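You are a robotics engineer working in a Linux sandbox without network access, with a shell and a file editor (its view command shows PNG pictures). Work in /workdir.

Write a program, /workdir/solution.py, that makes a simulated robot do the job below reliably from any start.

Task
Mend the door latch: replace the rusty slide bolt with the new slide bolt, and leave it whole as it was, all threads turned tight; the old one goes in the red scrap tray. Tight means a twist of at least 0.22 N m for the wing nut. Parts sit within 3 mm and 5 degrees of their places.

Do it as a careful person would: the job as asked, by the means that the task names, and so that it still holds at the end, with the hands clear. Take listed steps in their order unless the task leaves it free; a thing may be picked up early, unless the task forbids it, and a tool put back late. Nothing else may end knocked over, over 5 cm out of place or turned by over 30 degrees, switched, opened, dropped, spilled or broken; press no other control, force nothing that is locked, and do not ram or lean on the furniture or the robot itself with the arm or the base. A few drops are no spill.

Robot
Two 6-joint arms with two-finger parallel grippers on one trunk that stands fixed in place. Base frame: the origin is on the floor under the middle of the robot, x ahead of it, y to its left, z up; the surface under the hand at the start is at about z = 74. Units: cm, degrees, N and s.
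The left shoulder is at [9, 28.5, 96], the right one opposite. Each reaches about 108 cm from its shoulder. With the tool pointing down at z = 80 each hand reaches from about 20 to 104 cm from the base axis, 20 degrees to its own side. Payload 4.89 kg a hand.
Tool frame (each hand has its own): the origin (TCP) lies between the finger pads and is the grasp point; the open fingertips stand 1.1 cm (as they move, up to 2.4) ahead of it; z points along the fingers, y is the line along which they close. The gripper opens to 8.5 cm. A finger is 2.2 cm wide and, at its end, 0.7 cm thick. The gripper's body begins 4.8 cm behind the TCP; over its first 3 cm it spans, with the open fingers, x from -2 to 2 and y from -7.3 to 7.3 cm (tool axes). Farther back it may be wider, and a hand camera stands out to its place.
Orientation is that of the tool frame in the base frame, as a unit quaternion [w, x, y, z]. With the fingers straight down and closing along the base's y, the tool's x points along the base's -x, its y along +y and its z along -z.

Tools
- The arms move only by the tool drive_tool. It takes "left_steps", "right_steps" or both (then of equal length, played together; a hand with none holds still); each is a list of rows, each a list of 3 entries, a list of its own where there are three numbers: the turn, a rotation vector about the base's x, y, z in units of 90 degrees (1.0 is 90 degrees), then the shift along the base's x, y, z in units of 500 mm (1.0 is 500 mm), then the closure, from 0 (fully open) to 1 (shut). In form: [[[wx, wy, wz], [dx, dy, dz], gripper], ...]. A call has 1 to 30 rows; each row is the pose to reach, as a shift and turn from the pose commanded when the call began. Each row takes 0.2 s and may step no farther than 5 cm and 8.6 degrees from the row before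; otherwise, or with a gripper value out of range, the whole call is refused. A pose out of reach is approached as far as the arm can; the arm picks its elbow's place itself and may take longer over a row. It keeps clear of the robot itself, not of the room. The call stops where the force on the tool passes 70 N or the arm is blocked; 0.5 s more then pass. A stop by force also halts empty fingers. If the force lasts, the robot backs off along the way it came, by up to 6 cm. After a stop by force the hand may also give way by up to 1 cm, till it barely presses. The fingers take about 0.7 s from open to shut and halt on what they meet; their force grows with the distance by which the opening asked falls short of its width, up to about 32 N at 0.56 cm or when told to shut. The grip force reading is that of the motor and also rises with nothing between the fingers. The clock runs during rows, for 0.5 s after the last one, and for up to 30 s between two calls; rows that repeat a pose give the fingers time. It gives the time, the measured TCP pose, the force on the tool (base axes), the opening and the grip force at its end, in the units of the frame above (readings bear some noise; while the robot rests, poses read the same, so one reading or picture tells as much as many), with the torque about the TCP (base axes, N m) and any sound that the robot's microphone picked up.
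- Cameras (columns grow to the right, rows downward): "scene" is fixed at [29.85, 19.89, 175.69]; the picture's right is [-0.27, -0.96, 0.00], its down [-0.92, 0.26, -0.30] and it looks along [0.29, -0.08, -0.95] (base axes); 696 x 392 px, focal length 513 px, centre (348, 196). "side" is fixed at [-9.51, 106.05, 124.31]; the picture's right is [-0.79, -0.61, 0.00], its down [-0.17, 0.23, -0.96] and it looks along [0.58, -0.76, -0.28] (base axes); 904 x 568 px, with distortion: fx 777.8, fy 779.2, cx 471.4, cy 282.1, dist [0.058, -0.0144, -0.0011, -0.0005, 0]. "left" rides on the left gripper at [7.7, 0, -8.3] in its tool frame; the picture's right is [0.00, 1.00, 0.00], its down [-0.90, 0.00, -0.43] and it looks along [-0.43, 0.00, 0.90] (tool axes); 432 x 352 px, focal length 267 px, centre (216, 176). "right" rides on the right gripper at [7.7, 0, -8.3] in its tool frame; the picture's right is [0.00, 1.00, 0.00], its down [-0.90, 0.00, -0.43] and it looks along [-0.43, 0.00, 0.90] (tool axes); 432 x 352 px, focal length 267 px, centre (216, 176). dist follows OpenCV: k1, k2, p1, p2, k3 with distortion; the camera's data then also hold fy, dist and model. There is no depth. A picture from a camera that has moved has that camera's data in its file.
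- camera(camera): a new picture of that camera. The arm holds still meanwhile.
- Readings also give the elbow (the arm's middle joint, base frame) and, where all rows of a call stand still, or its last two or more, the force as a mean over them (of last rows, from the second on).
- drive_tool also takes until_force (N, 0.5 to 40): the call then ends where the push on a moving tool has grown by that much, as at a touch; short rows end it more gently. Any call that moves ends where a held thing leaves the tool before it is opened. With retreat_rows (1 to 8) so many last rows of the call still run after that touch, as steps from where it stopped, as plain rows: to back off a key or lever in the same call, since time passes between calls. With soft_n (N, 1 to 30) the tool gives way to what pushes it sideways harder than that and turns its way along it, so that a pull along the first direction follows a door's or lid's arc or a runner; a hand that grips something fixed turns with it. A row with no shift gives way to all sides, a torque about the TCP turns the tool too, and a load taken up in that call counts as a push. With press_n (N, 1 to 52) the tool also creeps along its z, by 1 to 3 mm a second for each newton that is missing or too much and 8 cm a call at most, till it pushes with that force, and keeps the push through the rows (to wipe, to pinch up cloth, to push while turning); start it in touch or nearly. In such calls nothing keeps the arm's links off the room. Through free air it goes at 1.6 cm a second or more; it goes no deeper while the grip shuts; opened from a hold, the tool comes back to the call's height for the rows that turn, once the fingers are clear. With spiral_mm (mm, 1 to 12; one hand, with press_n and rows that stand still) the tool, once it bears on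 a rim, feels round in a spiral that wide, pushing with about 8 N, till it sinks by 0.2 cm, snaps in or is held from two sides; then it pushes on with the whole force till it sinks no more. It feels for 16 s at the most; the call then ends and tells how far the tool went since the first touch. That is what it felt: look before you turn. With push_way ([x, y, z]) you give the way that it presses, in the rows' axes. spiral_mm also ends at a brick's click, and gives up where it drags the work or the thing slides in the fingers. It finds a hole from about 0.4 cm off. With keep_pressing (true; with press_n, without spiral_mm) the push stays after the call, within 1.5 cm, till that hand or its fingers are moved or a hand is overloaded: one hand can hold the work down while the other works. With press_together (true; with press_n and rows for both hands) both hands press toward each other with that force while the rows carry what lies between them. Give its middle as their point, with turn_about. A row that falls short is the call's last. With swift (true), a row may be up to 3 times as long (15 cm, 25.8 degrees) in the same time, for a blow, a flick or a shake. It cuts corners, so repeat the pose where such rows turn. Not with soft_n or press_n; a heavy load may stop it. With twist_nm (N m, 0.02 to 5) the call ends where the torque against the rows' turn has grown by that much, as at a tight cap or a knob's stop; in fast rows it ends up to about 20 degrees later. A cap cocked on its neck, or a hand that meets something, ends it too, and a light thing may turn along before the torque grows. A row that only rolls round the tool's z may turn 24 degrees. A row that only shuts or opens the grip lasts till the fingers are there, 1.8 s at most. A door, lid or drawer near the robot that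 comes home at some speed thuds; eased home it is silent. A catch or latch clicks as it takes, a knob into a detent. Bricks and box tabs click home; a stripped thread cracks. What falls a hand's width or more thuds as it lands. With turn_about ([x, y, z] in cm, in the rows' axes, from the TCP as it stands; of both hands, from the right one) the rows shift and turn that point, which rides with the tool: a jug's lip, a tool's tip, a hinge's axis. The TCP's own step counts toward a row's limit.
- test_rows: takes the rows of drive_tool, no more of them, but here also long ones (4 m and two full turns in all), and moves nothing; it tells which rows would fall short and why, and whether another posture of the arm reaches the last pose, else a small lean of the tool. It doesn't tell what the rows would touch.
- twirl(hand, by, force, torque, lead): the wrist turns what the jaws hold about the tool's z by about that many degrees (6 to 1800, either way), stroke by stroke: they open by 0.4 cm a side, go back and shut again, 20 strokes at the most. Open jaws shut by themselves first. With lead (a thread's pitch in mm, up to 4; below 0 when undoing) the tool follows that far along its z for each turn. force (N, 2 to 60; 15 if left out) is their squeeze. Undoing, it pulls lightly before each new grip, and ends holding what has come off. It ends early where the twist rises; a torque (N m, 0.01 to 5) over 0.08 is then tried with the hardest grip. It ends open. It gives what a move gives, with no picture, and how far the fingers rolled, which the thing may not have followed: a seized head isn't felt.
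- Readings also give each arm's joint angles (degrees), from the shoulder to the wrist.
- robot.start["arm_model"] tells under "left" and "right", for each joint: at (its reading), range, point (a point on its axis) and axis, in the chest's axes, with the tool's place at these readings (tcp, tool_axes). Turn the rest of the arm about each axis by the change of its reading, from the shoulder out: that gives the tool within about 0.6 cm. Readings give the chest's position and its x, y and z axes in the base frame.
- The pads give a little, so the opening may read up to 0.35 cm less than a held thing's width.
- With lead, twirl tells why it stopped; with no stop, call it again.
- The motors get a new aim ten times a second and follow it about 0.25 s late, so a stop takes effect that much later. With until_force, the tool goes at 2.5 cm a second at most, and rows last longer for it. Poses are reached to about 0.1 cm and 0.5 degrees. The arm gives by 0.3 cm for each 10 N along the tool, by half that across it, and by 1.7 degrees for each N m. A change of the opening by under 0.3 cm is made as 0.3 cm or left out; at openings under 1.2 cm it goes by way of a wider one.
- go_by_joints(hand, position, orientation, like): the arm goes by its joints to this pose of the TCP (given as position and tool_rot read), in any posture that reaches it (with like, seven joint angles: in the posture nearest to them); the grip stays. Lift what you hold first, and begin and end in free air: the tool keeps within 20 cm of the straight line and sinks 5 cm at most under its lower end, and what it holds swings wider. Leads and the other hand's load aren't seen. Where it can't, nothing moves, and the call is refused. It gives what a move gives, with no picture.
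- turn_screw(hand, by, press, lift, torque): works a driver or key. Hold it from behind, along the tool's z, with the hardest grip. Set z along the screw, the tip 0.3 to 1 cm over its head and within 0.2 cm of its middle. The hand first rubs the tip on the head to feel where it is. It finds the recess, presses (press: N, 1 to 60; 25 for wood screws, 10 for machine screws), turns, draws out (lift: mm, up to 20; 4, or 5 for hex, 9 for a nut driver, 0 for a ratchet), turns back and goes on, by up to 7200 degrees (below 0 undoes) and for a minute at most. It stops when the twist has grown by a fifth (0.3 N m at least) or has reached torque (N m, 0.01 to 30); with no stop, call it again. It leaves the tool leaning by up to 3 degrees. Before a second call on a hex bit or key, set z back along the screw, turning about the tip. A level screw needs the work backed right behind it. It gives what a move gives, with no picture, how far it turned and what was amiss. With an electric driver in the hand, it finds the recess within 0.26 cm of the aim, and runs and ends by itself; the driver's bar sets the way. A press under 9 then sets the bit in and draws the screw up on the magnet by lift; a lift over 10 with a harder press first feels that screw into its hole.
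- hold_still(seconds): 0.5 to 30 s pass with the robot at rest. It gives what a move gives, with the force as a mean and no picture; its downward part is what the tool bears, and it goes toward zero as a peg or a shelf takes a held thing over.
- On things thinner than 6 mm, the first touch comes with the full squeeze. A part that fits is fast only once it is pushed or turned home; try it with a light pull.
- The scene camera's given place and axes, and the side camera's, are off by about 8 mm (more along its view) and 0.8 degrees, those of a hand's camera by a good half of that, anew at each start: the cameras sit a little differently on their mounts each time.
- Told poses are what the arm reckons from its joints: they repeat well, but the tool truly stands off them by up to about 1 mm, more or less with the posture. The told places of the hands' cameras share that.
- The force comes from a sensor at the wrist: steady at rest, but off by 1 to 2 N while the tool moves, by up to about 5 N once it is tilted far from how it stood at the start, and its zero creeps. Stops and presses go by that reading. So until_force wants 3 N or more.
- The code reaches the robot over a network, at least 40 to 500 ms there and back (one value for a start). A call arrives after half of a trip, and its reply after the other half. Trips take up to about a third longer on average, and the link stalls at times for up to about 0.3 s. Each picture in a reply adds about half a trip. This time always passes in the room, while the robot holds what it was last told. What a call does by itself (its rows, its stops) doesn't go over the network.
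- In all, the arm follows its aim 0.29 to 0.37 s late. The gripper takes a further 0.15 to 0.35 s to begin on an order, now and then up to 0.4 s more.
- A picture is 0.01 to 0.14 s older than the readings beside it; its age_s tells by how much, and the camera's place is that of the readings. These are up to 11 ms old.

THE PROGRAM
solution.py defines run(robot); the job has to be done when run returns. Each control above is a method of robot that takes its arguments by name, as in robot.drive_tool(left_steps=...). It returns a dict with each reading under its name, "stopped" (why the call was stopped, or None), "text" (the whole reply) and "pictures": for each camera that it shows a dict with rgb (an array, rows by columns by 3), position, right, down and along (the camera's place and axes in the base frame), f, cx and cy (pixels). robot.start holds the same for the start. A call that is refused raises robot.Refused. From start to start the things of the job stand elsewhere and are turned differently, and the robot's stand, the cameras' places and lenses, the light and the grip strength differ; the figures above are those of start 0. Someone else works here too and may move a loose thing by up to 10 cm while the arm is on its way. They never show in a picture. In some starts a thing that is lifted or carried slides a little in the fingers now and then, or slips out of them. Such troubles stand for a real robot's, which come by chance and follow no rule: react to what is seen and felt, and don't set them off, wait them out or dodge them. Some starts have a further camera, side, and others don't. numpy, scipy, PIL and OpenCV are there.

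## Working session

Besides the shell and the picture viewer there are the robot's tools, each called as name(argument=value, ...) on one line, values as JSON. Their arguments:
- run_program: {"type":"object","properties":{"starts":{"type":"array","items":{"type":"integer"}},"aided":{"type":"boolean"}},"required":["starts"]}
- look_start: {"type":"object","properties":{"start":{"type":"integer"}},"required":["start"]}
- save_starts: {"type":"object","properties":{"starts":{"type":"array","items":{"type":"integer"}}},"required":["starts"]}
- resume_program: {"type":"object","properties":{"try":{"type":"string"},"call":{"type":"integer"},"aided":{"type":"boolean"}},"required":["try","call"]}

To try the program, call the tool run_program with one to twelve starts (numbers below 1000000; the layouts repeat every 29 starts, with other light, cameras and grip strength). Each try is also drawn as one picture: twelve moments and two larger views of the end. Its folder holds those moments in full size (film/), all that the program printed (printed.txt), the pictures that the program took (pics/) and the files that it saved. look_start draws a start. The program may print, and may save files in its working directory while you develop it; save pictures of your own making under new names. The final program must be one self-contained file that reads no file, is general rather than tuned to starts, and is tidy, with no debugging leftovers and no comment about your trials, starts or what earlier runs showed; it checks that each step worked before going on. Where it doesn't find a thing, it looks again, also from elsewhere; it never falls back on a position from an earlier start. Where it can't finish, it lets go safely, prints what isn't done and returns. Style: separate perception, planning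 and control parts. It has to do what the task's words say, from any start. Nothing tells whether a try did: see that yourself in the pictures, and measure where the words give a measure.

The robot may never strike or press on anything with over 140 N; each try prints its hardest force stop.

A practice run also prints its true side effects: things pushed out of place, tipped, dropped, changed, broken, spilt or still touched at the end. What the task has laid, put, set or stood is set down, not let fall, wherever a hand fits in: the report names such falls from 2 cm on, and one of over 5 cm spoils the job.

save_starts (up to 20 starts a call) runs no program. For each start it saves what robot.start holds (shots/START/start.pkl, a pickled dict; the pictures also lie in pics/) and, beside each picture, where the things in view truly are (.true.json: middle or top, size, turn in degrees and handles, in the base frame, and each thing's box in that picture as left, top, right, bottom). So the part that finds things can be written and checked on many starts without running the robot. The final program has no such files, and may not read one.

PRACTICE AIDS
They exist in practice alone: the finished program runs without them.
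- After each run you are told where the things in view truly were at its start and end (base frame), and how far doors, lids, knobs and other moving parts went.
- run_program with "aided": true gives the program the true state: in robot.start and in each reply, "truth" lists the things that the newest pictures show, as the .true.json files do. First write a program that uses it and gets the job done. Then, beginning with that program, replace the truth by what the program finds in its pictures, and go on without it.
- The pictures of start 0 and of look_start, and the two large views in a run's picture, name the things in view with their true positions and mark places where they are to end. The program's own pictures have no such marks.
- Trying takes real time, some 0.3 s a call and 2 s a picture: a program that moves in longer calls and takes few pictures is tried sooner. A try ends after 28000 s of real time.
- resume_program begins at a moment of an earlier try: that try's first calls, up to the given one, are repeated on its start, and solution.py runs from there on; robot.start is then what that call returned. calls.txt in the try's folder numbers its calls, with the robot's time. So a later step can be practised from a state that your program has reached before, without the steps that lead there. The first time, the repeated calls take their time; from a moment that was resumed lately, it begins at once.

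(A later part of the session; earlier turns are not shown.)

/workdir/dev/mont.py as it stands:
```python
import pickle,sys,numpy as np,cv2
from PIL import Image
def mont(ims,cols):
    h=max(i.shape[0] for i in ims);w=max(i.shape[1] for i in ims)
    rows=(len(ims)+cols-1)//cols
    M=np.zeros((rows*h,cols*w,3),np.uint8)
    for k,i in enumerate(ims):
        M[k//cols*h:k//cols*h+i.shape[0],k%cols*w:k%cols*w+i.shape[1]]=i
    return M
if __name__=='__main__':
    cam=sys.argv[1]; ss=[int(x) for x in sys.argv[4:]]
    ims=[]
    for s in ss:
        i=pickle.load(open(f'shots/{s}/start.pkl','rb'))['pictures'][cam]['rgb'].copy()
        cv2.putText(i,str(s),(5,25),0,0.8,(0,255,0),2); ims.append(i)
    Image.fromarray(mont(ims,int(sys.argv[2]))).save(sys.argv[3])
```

View /workdir/v/m1.png

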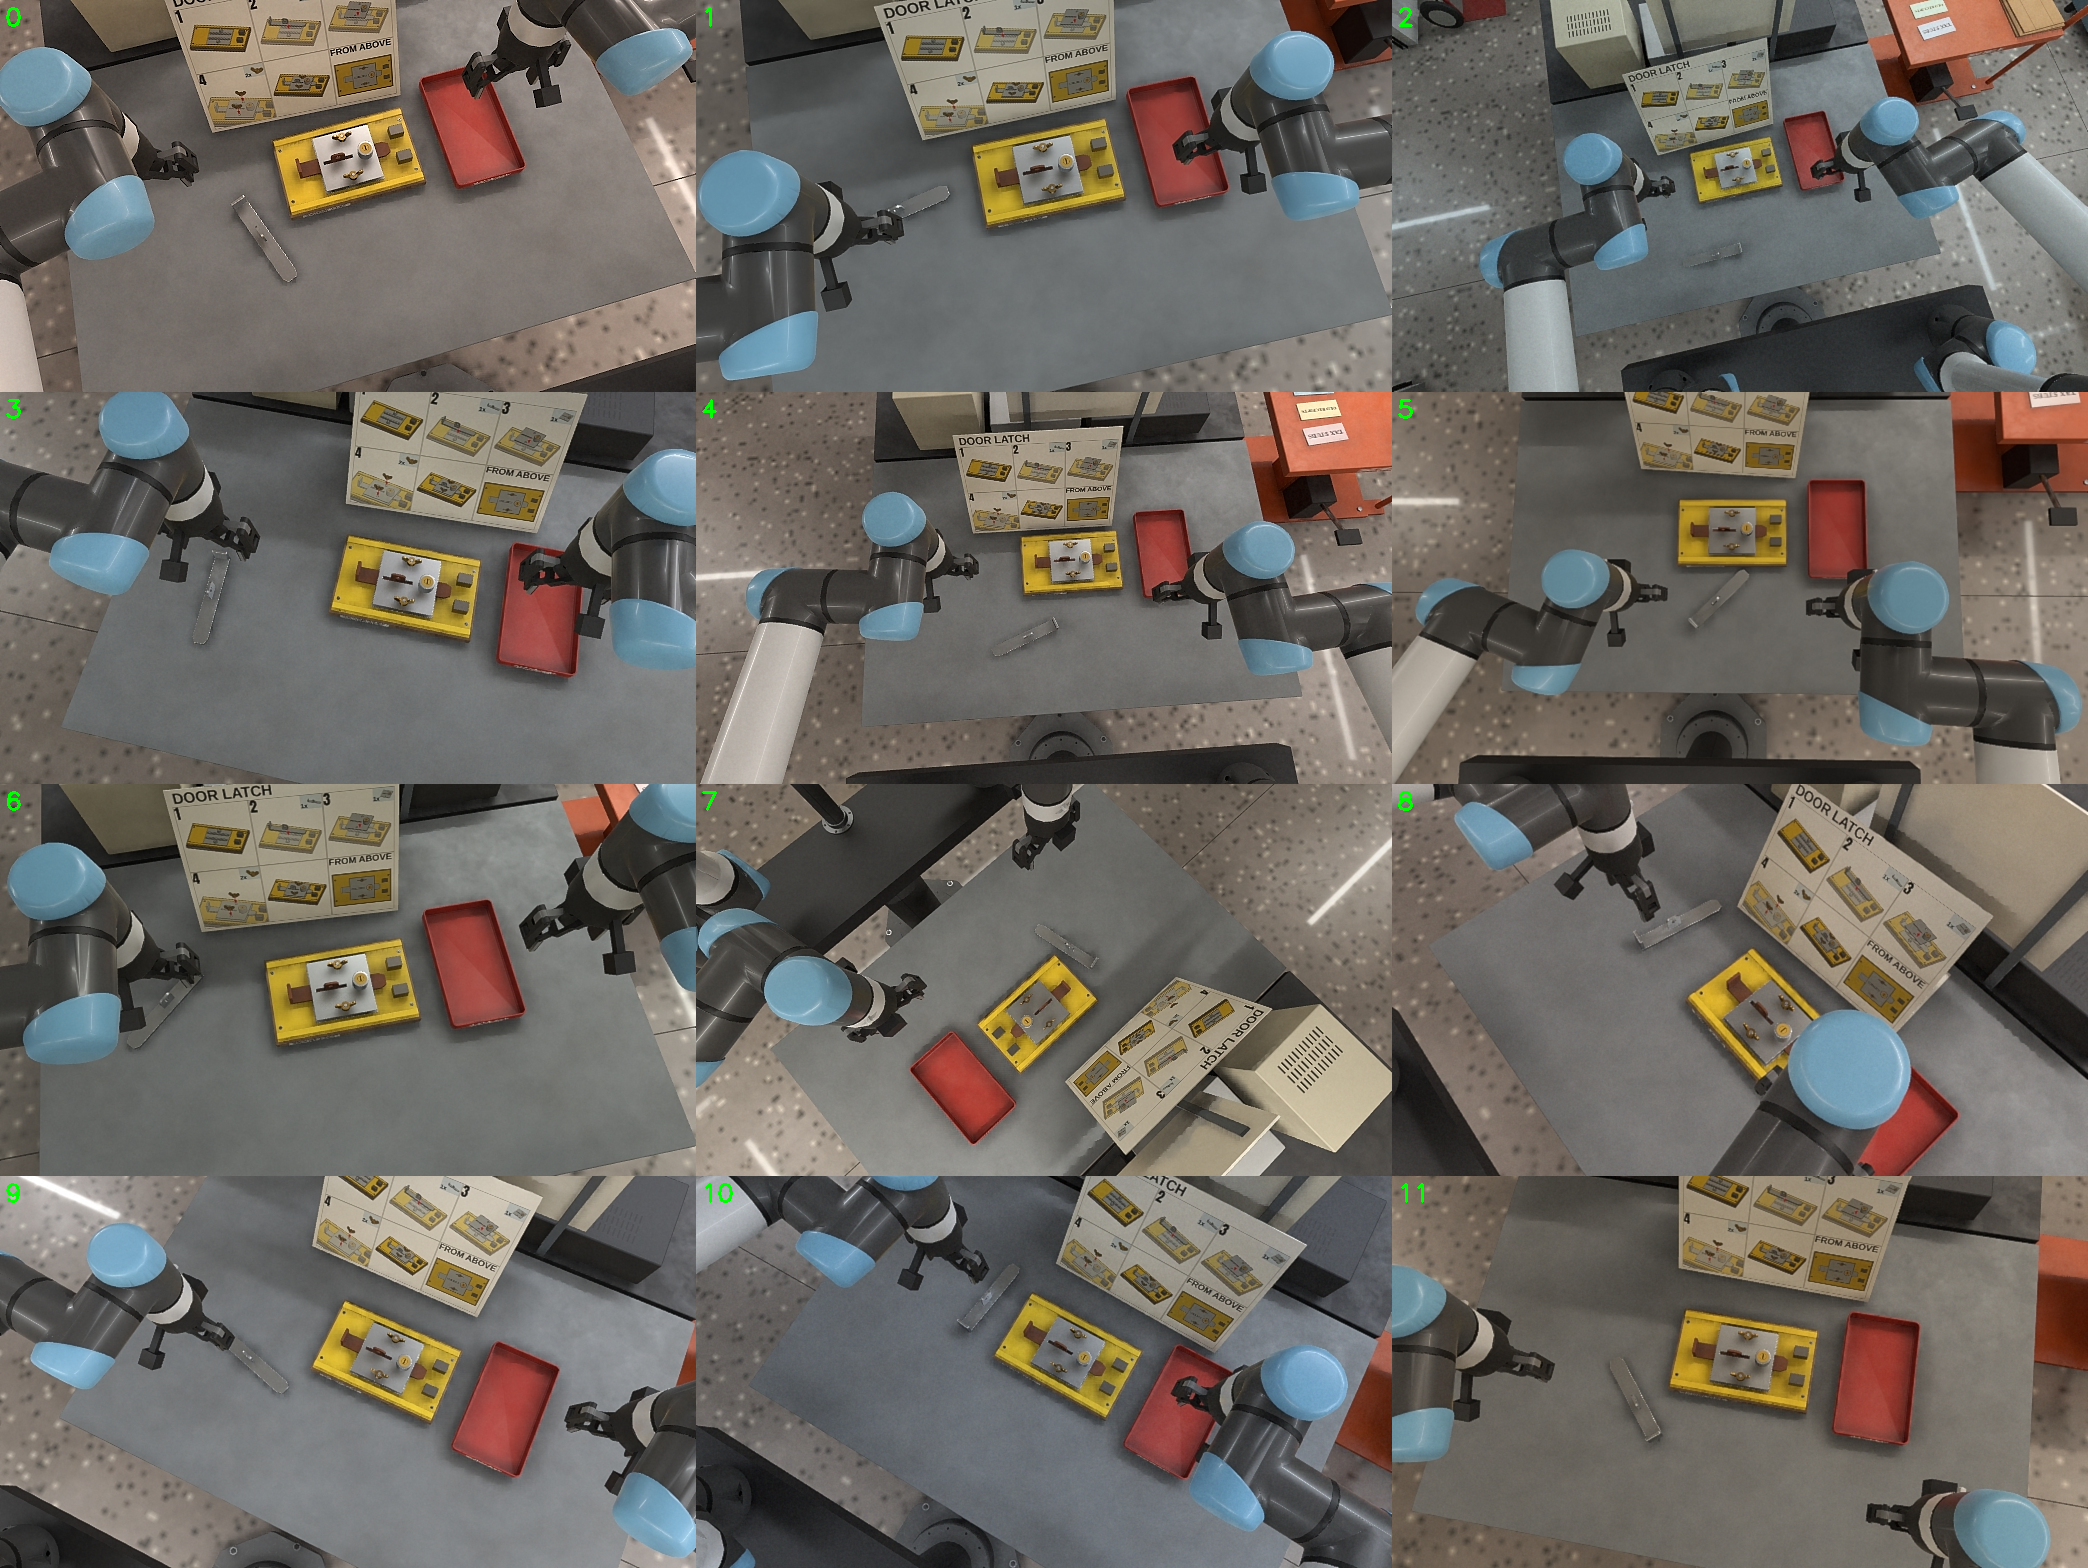

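View /workdir/v/a.png

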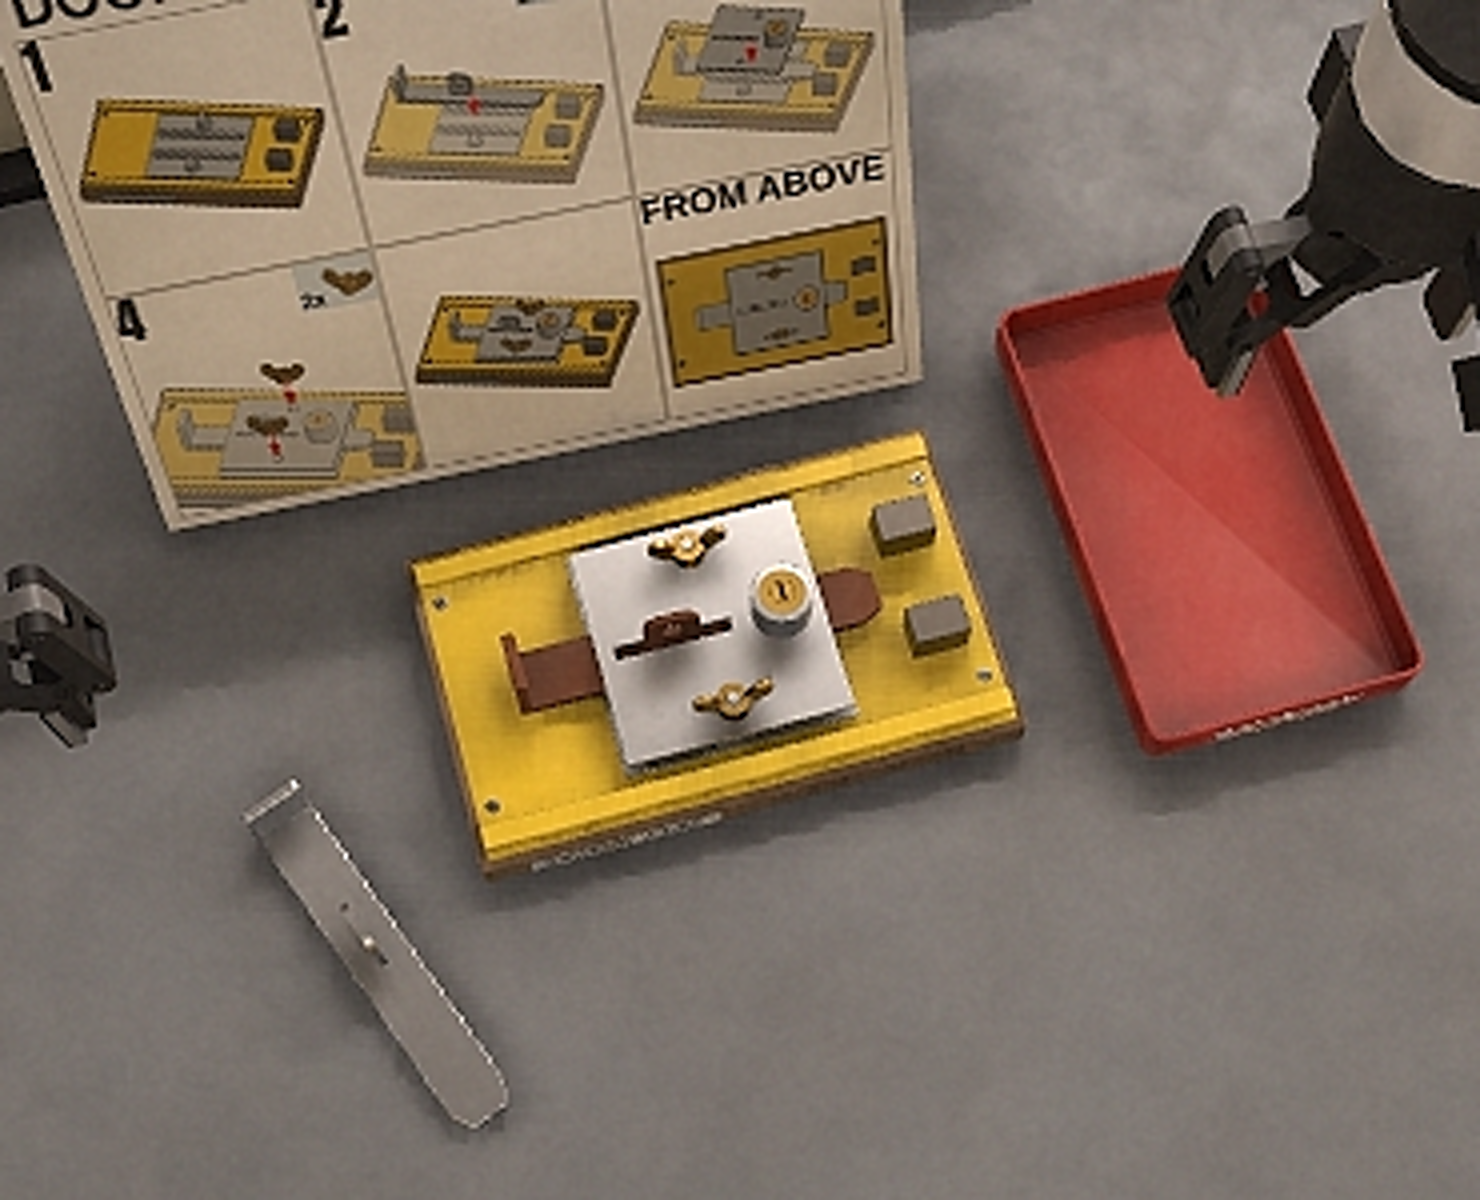

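View /workdir/v/b.png

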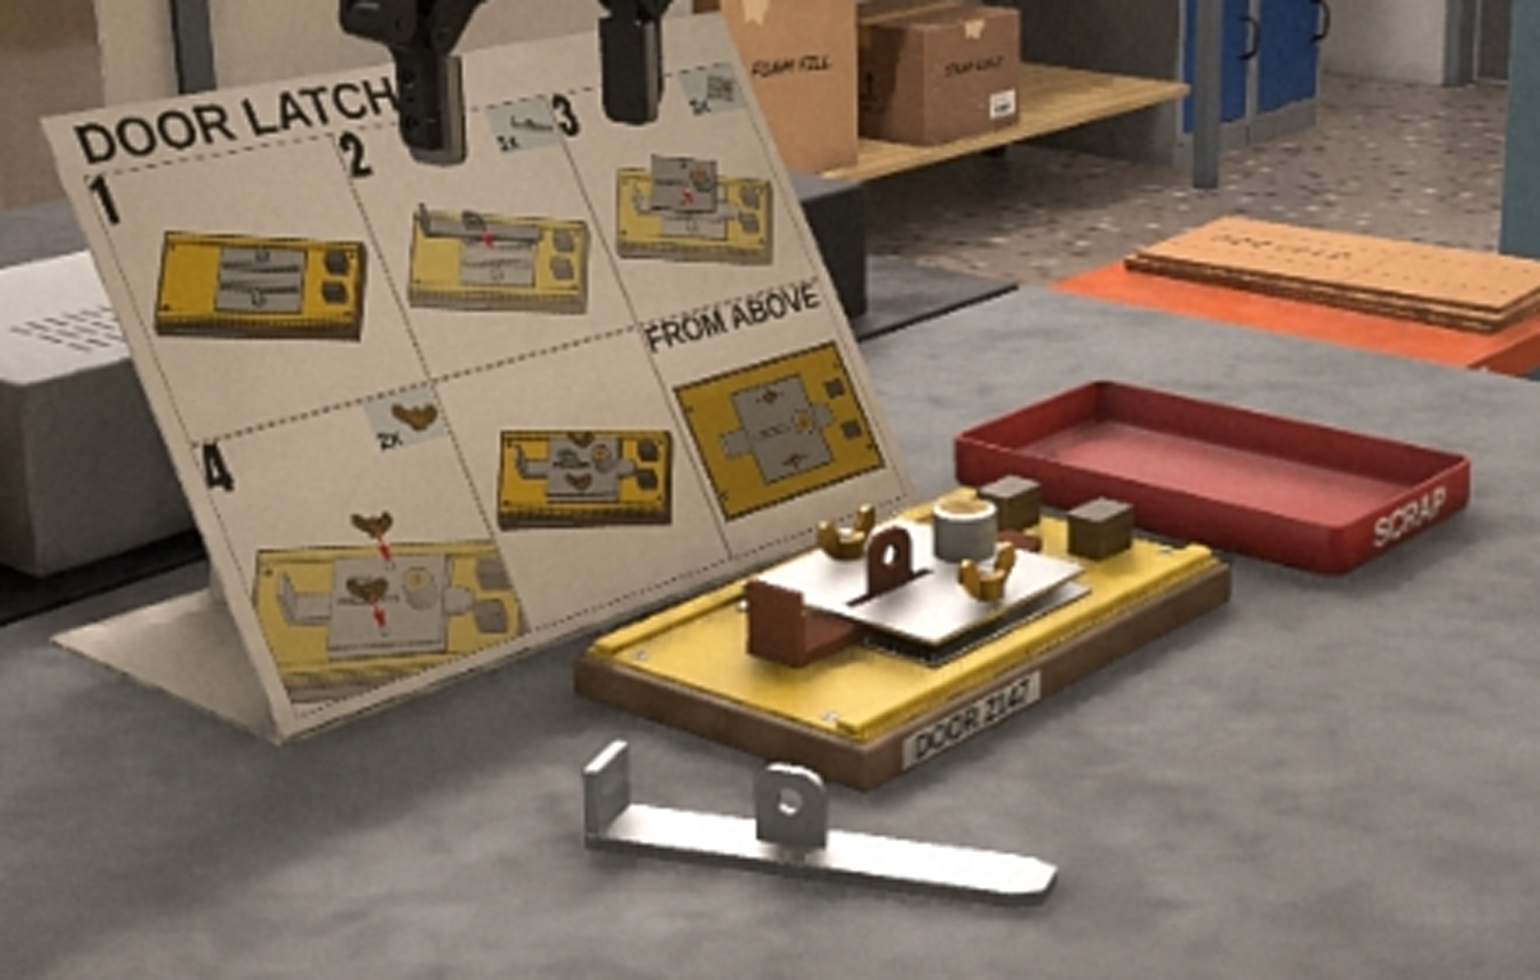

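```bash
cd /workdir; cat > dev/lib0.py <<'E'
import numpy as np, pickle, time
from scipy.spatial.transform import Rotation as Rot
DOWN=Rot.from_quat([0,1,0,0])
def rq(q): return Rot.from_quat([q[1],q[2],q[3],q[0]])
def down(yaw,tilt=0): return Rot.from_euler('z',yaw,degrees=True)*Rot.from_euler('y',tilt,degrees=True)*DOWN
class Arm:
    def __init__(s,robot,side,st):
        s.r=robot;s.side=side;s.st=st;s.g=0.0
    @property
    def p(s): return np.array(s.st['last'][s.side+'_position'],float)
    @property
    def R(s): return rq(s.st['last'][s.side+'_tool_rot'])
    def rd(s,k): return s.st['last'][s.side+'_'+k]
    def call(s,name,**kw):
        r=getattr(s.r,name)(**kw); s.st['last']=r; return r
    def move(s,p=None,R=None,g=None,step=3.0,ang=7.0,hold=0,**kw):
        if g is not None: s.g=g
        p=s.p if p is None else np.array(p,float); R=s.R if R is None else R
        while True:
            d=p-s.p; w=(R*s.R.inv()).as_rotvec(degrees=True)
            n=max(1,int(np.ceil(max(np.linalg.norm(d)/step,np.linalg.norm(w)/ang))))
            m=min(n,30-hold)
            rows=[[list(w*(i+1)/n/90),list(d*(i+1)/n/50),s.g] for i in range(m)]
            if m==n: rows+=[rows[-1]]*hold
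            r=s.call('drive_tool',**{s.side+'_steps':rows},**kw)
            if m==n or r['stopped']: return r
    def show(s,tag=''):
        r=s.st['last']
        print(tag,'t',r['clock'],'p',s.p,'yaw',np.round((s.R*DOWN.inv()).as_rotvec(degrees=True),2),'F',s.rd('ft_force'),'M',s.rd('moment'),'w',s.rd('width'),'gf',s.rd('grasp_force'),'j7',s.rd('joint angles')[-1],'stop',r['stopped'])
def snap(robot,st,cam,name):
    r=robot.camera(camera=cam); st['last']=r
    pickle.dump(r,open(name+'.pkl','wb')); return r
def extra(r):
    return '\n'.join(l for l in r['text'].split('\n') if not l.startswith(('left_','right_','chest','clock')))
E
cat dev/lib0.py > solution.py; cat >> solution.py <<'E'
def run(robot):
    st={'last':robot.start}
    T={t['name']:t for t in robot.start['truth']}
    print(robot.start['truth'])
    L=Arm(robot,'left',st);Rr=Arm(robot,'right',st)
    c=np.array(T['latch cover']['centre']); nb=np.array(T['new slide bolt']['centre'])
    r=L.move([c[0],c[1],95],down(0)); print(r['text']); print(r.keys(), r['pictures'].keys())
    k=0
    for dx,dy,z,yaw,tilt in [(0,0,95,0,0),(0,0,86,0,0),(-4.4,0,83,0,0),(4.4,0,83,0,0),(0,0,86,90,0),(0,0,86,-90,0),(0,0,86,45,0),(0,0,86,-45,0),(-4,0,85,0,25),(-3,0,84,0,-30)]:
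        L.move([c[0]+dx,c[1]+dy,z],down(yaw,tilt)); L.show()
        r=snap(robot,st,'left',f'e{k}'); k+=1
    print(r['text'])
    L.move([c[0],c[1],92],down(0))
    for z,yaw in [(92,0),(84,21),(84,-69),(84,111)]:
        L.move([nb[0],nb[1],z],down(yaw)); L.show()
        r=snap(robot,st,'left',f'e{k}'); k+=1
    L.move([nb[0],nb[1],100],down(0))
E
```

```text
(no output)
```

run_program(starts=[0], aided=true)

```text
start 0: the program crashed; ended at 5 s after 3 calls; force stops 0; side effects: none; picture: runs/003_start0/film.png
truly, at the start (base frame, cm): new slide bolt middle [57.8, 30.5, 76.0], turned -159.0 degrees; latch cover middle [69.5, 10.0, 78.7], turned -90.0 degrees; wing nut middle [65.1, 10.0, 78.8], turned -90.0 degrees; wing nut middle [73.9, 10.0, 78.8], turned -90.0 degrees; rusty slide bolt middle [69.5, 10.8, 78.6], turned -90.0 degrees; red scrap tray top [70.5, -17.5, 74.4], turned -90.0 degrees; red scrap tray middle [70.5, -17.5, 75.5], turned -90.0 degrees
truly, at the end (base frame, cm): new slide bolt middle [57.8, 30.5, 76.0], turned -159.0 degrees; latch cover middle [69.5, 10.0, 78.7], turned -90.0 degrees; wing nut middle [65.1, 10.0, 78.8], turned -90.0 degrees; wing nut middle [73.9, 10.0, 78.8], turned -90.0 degrees; rusty slide bolt middle [69.5, 10.8, 78.6], turned -90.0 degrees; red scrap tray top [70.5, -17.5, 74.4], turned -90.0 degrees; leaflet middle [92.7, 14.8, 87.3], turned -93.0 degrees; red scrap tray middle [70.5, -17.5, 75.5], turned -90.0 degrees
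.8]}, {'name': 'wing nut', 'centre': [73.9, 10.0, 78.8], 'size': [4.2, 1.7, 2.2], 'yaw': -90.0, 'tilt': 0, 'foot_top_z': [77.7, 79.8]}, {'name': 'rusty slide bolt', 'centre': [69.5, 10.8, 78.6], 'size': [19.5, 3.2, 4.0], 'yaw': -90.0, 'tilt': 0, 'foot_top_z': [76.6, 80.6]}, {'name': 'red scrap tray', 'top': [70.5, -17.5, 74.4], 'size': [13.8, 24.8], 'yaw': -90.0}, {'name': 'red scrap tray', 'centre': [70.5, -17.5, 75.5], 'size': [15.0, 26.0, 3.0], 'yaw': -90.0, 'tilt': 0, 'foot_top_z': [74.0, 77.0]}]
clock: 3.2
left_position: [69.51, 9.98, 95.03]
left_tool_rot: [-0.001, 0.0, 1.0, 0.002]
left_ft_force: [0.4, 0.1, 0.9]
left_moment: [-0.03, 0.04, -0.01]
left_width: 8.52
left_grasp_force: 0.1
left_joint angles: [15.9, 32.4, 0.0, 76.3, 108.7, 90.1, 16.0]
left_elbow: [27.71, 35.09, 131.92]
right_position: [63.66, -13.89, 105.39]
right_tool_rot: [0.0, 0.0, 1.0, -0.001]
right_ft_force: [0.1, -0.2, -0.5]
right_moment: [0.0, 0.03, -0.01]
right_width: 8.52
right_grasp_force: 0.1
right_joint angles: [13.9, 19.4, 0.0, 80.2, 99.5, 90.1, 14.0]
right_elbow: [19.5, -37.9, 136.09]
left joints allow a turn about the tool's z of: [190.0, -160.0]
chest position: [0.0, -0.01, 96.0]
chest axes: [[1.0, -0.0001, 0.0001], [0.0001, 1.0, 0.0], [-0.0001, 0.0, 1.0]]
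dict_keys(['stopped', 'text', 'clock', 'left_position', 'left_tool_rot', 'left_ft_force', 'left_moment', 'left_width', 'left_grasp_force', 'left_joint angles', 'left_elbow', 'right_position', 'right_tool_rot', 'right_ft_force', 'right_moment', 'right_width', 'right_grasp_force', 'right_joint angles', 'right_elbow', "left joints allow a turn about the tool's z of", 'chest position', 'chest axes', 'truth', 'pictures']) dict_keys([])
 t 4.2 p [69.51  9.99 95.01] yaw [0. 0. 0.] F [0.3, 0.6, 0.5] M [-0.09, 0.04, 0.0] w 8.52 gf 0.1 j7 15.9 stop None
Traceback (most recent call last):
  File "solution.py", line 44, in run
    L.move([c[0]+dx,c[1]+dy,z],down(yaw,tilt)); L.show()
    ~~~~~~^^^^^^^^^^^^^^^^^^^^^^^^^^^^^^^^^^^^
  File "solution.py", line 20, in move
    d=p-s.p; w=(R*s.R.inv()).as_rotvec(degrees=True)
        ^^^
  File "solution.py", line 10, in p
    def p(s): return np.array(s.st['last'][s.side+'_position'],float)
                              ~~~~~~~~~~~~^^^^^^^^^^^^^^^^^^^^
KeyError: 'left_position'
```

```bash
cd /workdir; python3 - <<'E'
s=open('dev/lib0.py').read()
s=s.replace("r=robot.camera(camera=cam); st['last']=r\n","r=robot.camera(camera=cam); r['state']={k:v for k,v in st['last'].items() if k!='pictures'}\n")
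old=open('dev/lib0.py').read()
t=open('solution.py').read().replace(old,s).replace("print(robot.start['truth'])","")
open('dev/lib0.py','w').write(s);open('solution.py','w').write(t)
E
ls -R runs | head -40; cat runs/003_start0/calls.txt
```

```text
runs:
003_start0

runs/003_start0:
calls.txt
e0.pkl
film
film.png
pics
printed.txt
solution.py

runs/003_start0/film:
00_0s.png
01_0s.png
02_0s.png
03_0s.png
04_0s.png
05_0s.png
06_5s.png
07_5s.png
08_5s.png
09_5s.png
10_5s.png
11_5s.png

runs/003_start0/pics:
000_left.json
000_left.png
000_right.json
000_right.png
000_scene.json
000_scene.png
000_side.json
000_side.png
003_left.json
003_left.png
1 3.2 s drive_tool
2 4.2 s drive_tool
3 4.4 s camera
```

run_program(starts=[0], aided=true)

```text
start 0: the program ran to its end; ended at 51 s after 31 calls; force stops 0; side effects: none; picture: runs/004_start0/film.png
truly, at the start (base frame, cm): new slide bolt middle [57.8, 30.5, 76.0], turned -159.0 degrees; latch cover middle [69.5, 10.0, 78.7], turned -90.0 degrees; wing nut middle [65.1, 10.0, 78.8], turned -90.0 degrees; wing nut middle [73.9, 10.0, 78.8], turned -90.0 degrees; rusty slide bolt middle [69.5, 10.8, 78.6], turned -90.0 degrees; red scrap tray top [70.5, -17.5, 74.4], turned -90.0 degrees; red scrap tray middle [70.5, -17.5, 75.5], turned -90.0 degrees
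truly, at the end (base frame, cm): new slide bolt middle [57.8, 30.5, 76.0], turned -159.0 degrees; latch cover middle [69.5, 10.0, 78.7], turned -90.0 degrees; wing nut middle [65.1, 10.0, 78.8], turned -90.0 degrees; wing nut middle [73.9, 10.0, 78.8], turned -90.0 degrees; rusty slide bolt middle [69.5, 10.8, 78.6], turned -90.0 degrees; red scrap tray top [70.5, -17.5, 74.4], turned -90.0 degrees; red scrap tray middle [70.5, -17.5, 75.5], turned -90.0 degrees; leaflet middle [92.7, 14.8, 87.3], turned -93.0 degrees
p_force: 0.1
right_joint angles: [13.9, 19.4, 0.0, 80.2, 99.5, 90.1, 13.9]
right_elbow: [19.5, -37.9, 136.09]
left joints allow a turn about the tool's z of: [190.0, -160.0]
chest position: [0.01, -0.01, 96.0]
chest axes: [[1.0, -0.0001, 0.0001], [0.0001, 1.0, 0.0], [-0.0001, 0.0, 1.0]]
dict_keys(['stopped', 'text', 'clock', 'left_position', 'left_tool_rot', 'left_ft_force', 'left_moment', 'left_width', 'left_grasp_force', 'left_joint angles', 'left_elbow', 'right_position', 'right_tool_rot', 'right_ft_force', 'right_moment', 'right_width', 'right_grasp_force', 'right_joint angles', 'right_elbow', "left joints allow a turn about the tool's z of", 'chest position', 'chest axes', 'truth', 'pictures']) dict_keys([])
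 t 4.2 p [69.57 10.05 95.07] yaw [0. 0. 0.] F [0.8, 0.1, 0.5] M [-0.02, 0.12, -0.02] w 8.52 gf 0.1 j7 15.9 stop None
 t 6.2 p [69.45  9.95 85.95] yaw [0. 0. 0.] F [0.5, 0.1, 0.7] M [-0.03, 0.08, -0.01] w 8.52 gf 0.1 j7 15.9 stop None
 t 7.7 p [65.12 10.06 83.05] yaw [ 0.   -0.11  0.  ] F [0.6, -0.3, 0.7] M [0.02, 0.09, -0.03] w 8.52 gf 0.0 j7 16.9 stop None
 t 9.5 p [73.82  9.97 82.99] yaw [0.   0.23 0.  ] F [0.0, -0.2, 0.3] M [0.0, -0.02, -0.04] w 8.52 gf 0.1 j7 15.0 stop None
 t 13.2 p [69.53 10.03 86.02] yaw [-0.13 -0.51 90.16] F [0.5, 0.0, 0.6] M [-0.01, 0.07, -0.03] w 8.52 gf 0.2 j7 106.0 stop None
 t 16.6 p [69.62 10.13 85.98] yaw [ -0.    -0.16 159.49] F [0.4, 0.2, 0.2] M [-0.05, 0.06, -0.01] w 8.52 gf 0.0 j7 175.3 stop None
 t 21.1 p [69.5   9.94 86.03] yaw [-0.12  0.   45.03] F [0.0, 0.6, 0.2] M [-0.07, 0.0, -0.01] w 8.52 gf 0.0 j7 60.9 stop None
 t 24.9 p [69.47 10.05 85.96] yaw [  0.    -0.12 -45.18] F [0.7, 0.4, 0.4] M [-0.06, 0.09, 0.0] w 8.52 gf 0.0 j7 -29.3 stop None
 t 27.6 p [65.47 10.   85.05] yaw [ 0.23 25.07  0.12] F [0.6, -0.9, 0.9] M [0.09, 0.03, -0.08] w 8.52 gf 0.0 j7 13.5 stop None
 t 30.5 p [66.48  9.97 83.98] yaw [ -0.12 -29.91   0.23] F [-0.2, 1.0, 0.3] M [-0.13, 0.0, -0.07] w 8.52 gf 0.0 j7 17.8 stop None
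taken
 t 35.1 p [57.83 30.59 91.99] yaw [ 0.    0.11 -0.11] F [0.5, -0.5, 0.3] M [0.06, 0.05, 0.0] w 8.52 gf 0.0 j7 -2.3 stop None
 t 37.0 p [57.85 30.43 84.06] yaw [ 0.12  0.12 20.98] F [0.2, 0.1, 0.8] M [-0.01, 0.0, -0.02] w 8.52 gf 0.1 j7 19.0 stop None
 t 40.8 p [57.78 30.47 83.91] yaw [ -0.12  -0.24 -69.06] F [0.3, 0.5, 0.4] M [-0.09, 0.05, -0.01] w 8.52 gf 0.0 j7 -71.3 stop None
 t 45.1 p [57.79 30.43 84.  ] yaw [   0.      0.35 -173.35] F [0.4, 0.1, 0.6] M [-0.03, 0.04, -0.02] w 8.52 gf 0.1 j7 -175.3 stop None
```

```bash
cd /workdir; cat > dev/pk.py <<'E'
import pickle,sys,numpy as np,cv2
from PIL import Image
sys.path.insert(0,'dev')
from mont import mont
# usage: pk.py out cols scale files...
ims=[]
for f in sys.argv[4:]:
    if f.endswith('.pkl'):
        d=pickle.load(open(f,'rb')); i=(list(d['pictures'].values())[0] if 'pictures' in d else d)['rgb']
    else: i=np.array(Image.open(f).convert('RGB'))
    sc=float(sys.argv[3]); i=cv2.resize(i,None,fx=sc,fy=sc,interpolation=cv2.INTER_CUBIC)
    cv2.putText(i,f.split('/')[-1][:-4],(5,20),0,0.6,(0,255,0),2); ims.append(i)
Image.fromarray(mont(ims,int(sys.argv[2]))).save(sys.argv[1])
E
R=runs/004_start0; python3 dev/pk.py v/a.png 2 2.2 $R/e{0,1,2,3}.pkl;  python3 dev/pk.py v/b.png 2 2.2 $R/e{4,5,6,7}.pkl; python3 dev/pk.py v/c.png 3 1.6 $R/e{8,9,10,11,12,13}.pkl; python3 -c "
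import pickle
d=pickle.load(open('$R/e1.pkl','rb'));print(d.keys());print({k:v for k,v in d['pictures']['left'].items() if k!='rgb'}); print(d['state']['left_position'],d['state']['left_tool_rot'])"
```

```text
dict_keys(['stopped', 'text', 'taken', 'truth', 'pictures', 'state'])
{'position': array([61.79, 10.08, 94.37]), 'right': array([ 7.e-04,  1.e+00, -5.e-04]), 'down': array([ 9.031e-01, -4.000e-04,  4.294e-01]), 'along': array([ 4.294e-01, -7.000e-04, -9.031e-01]), 'f': 267.3, 'cx': 216.0, 'cy': 176.0, 'age_s': 0.108}
[69.45, 9.95, 85.95] [0.0, 0.0, 1.0, 0.0]
```

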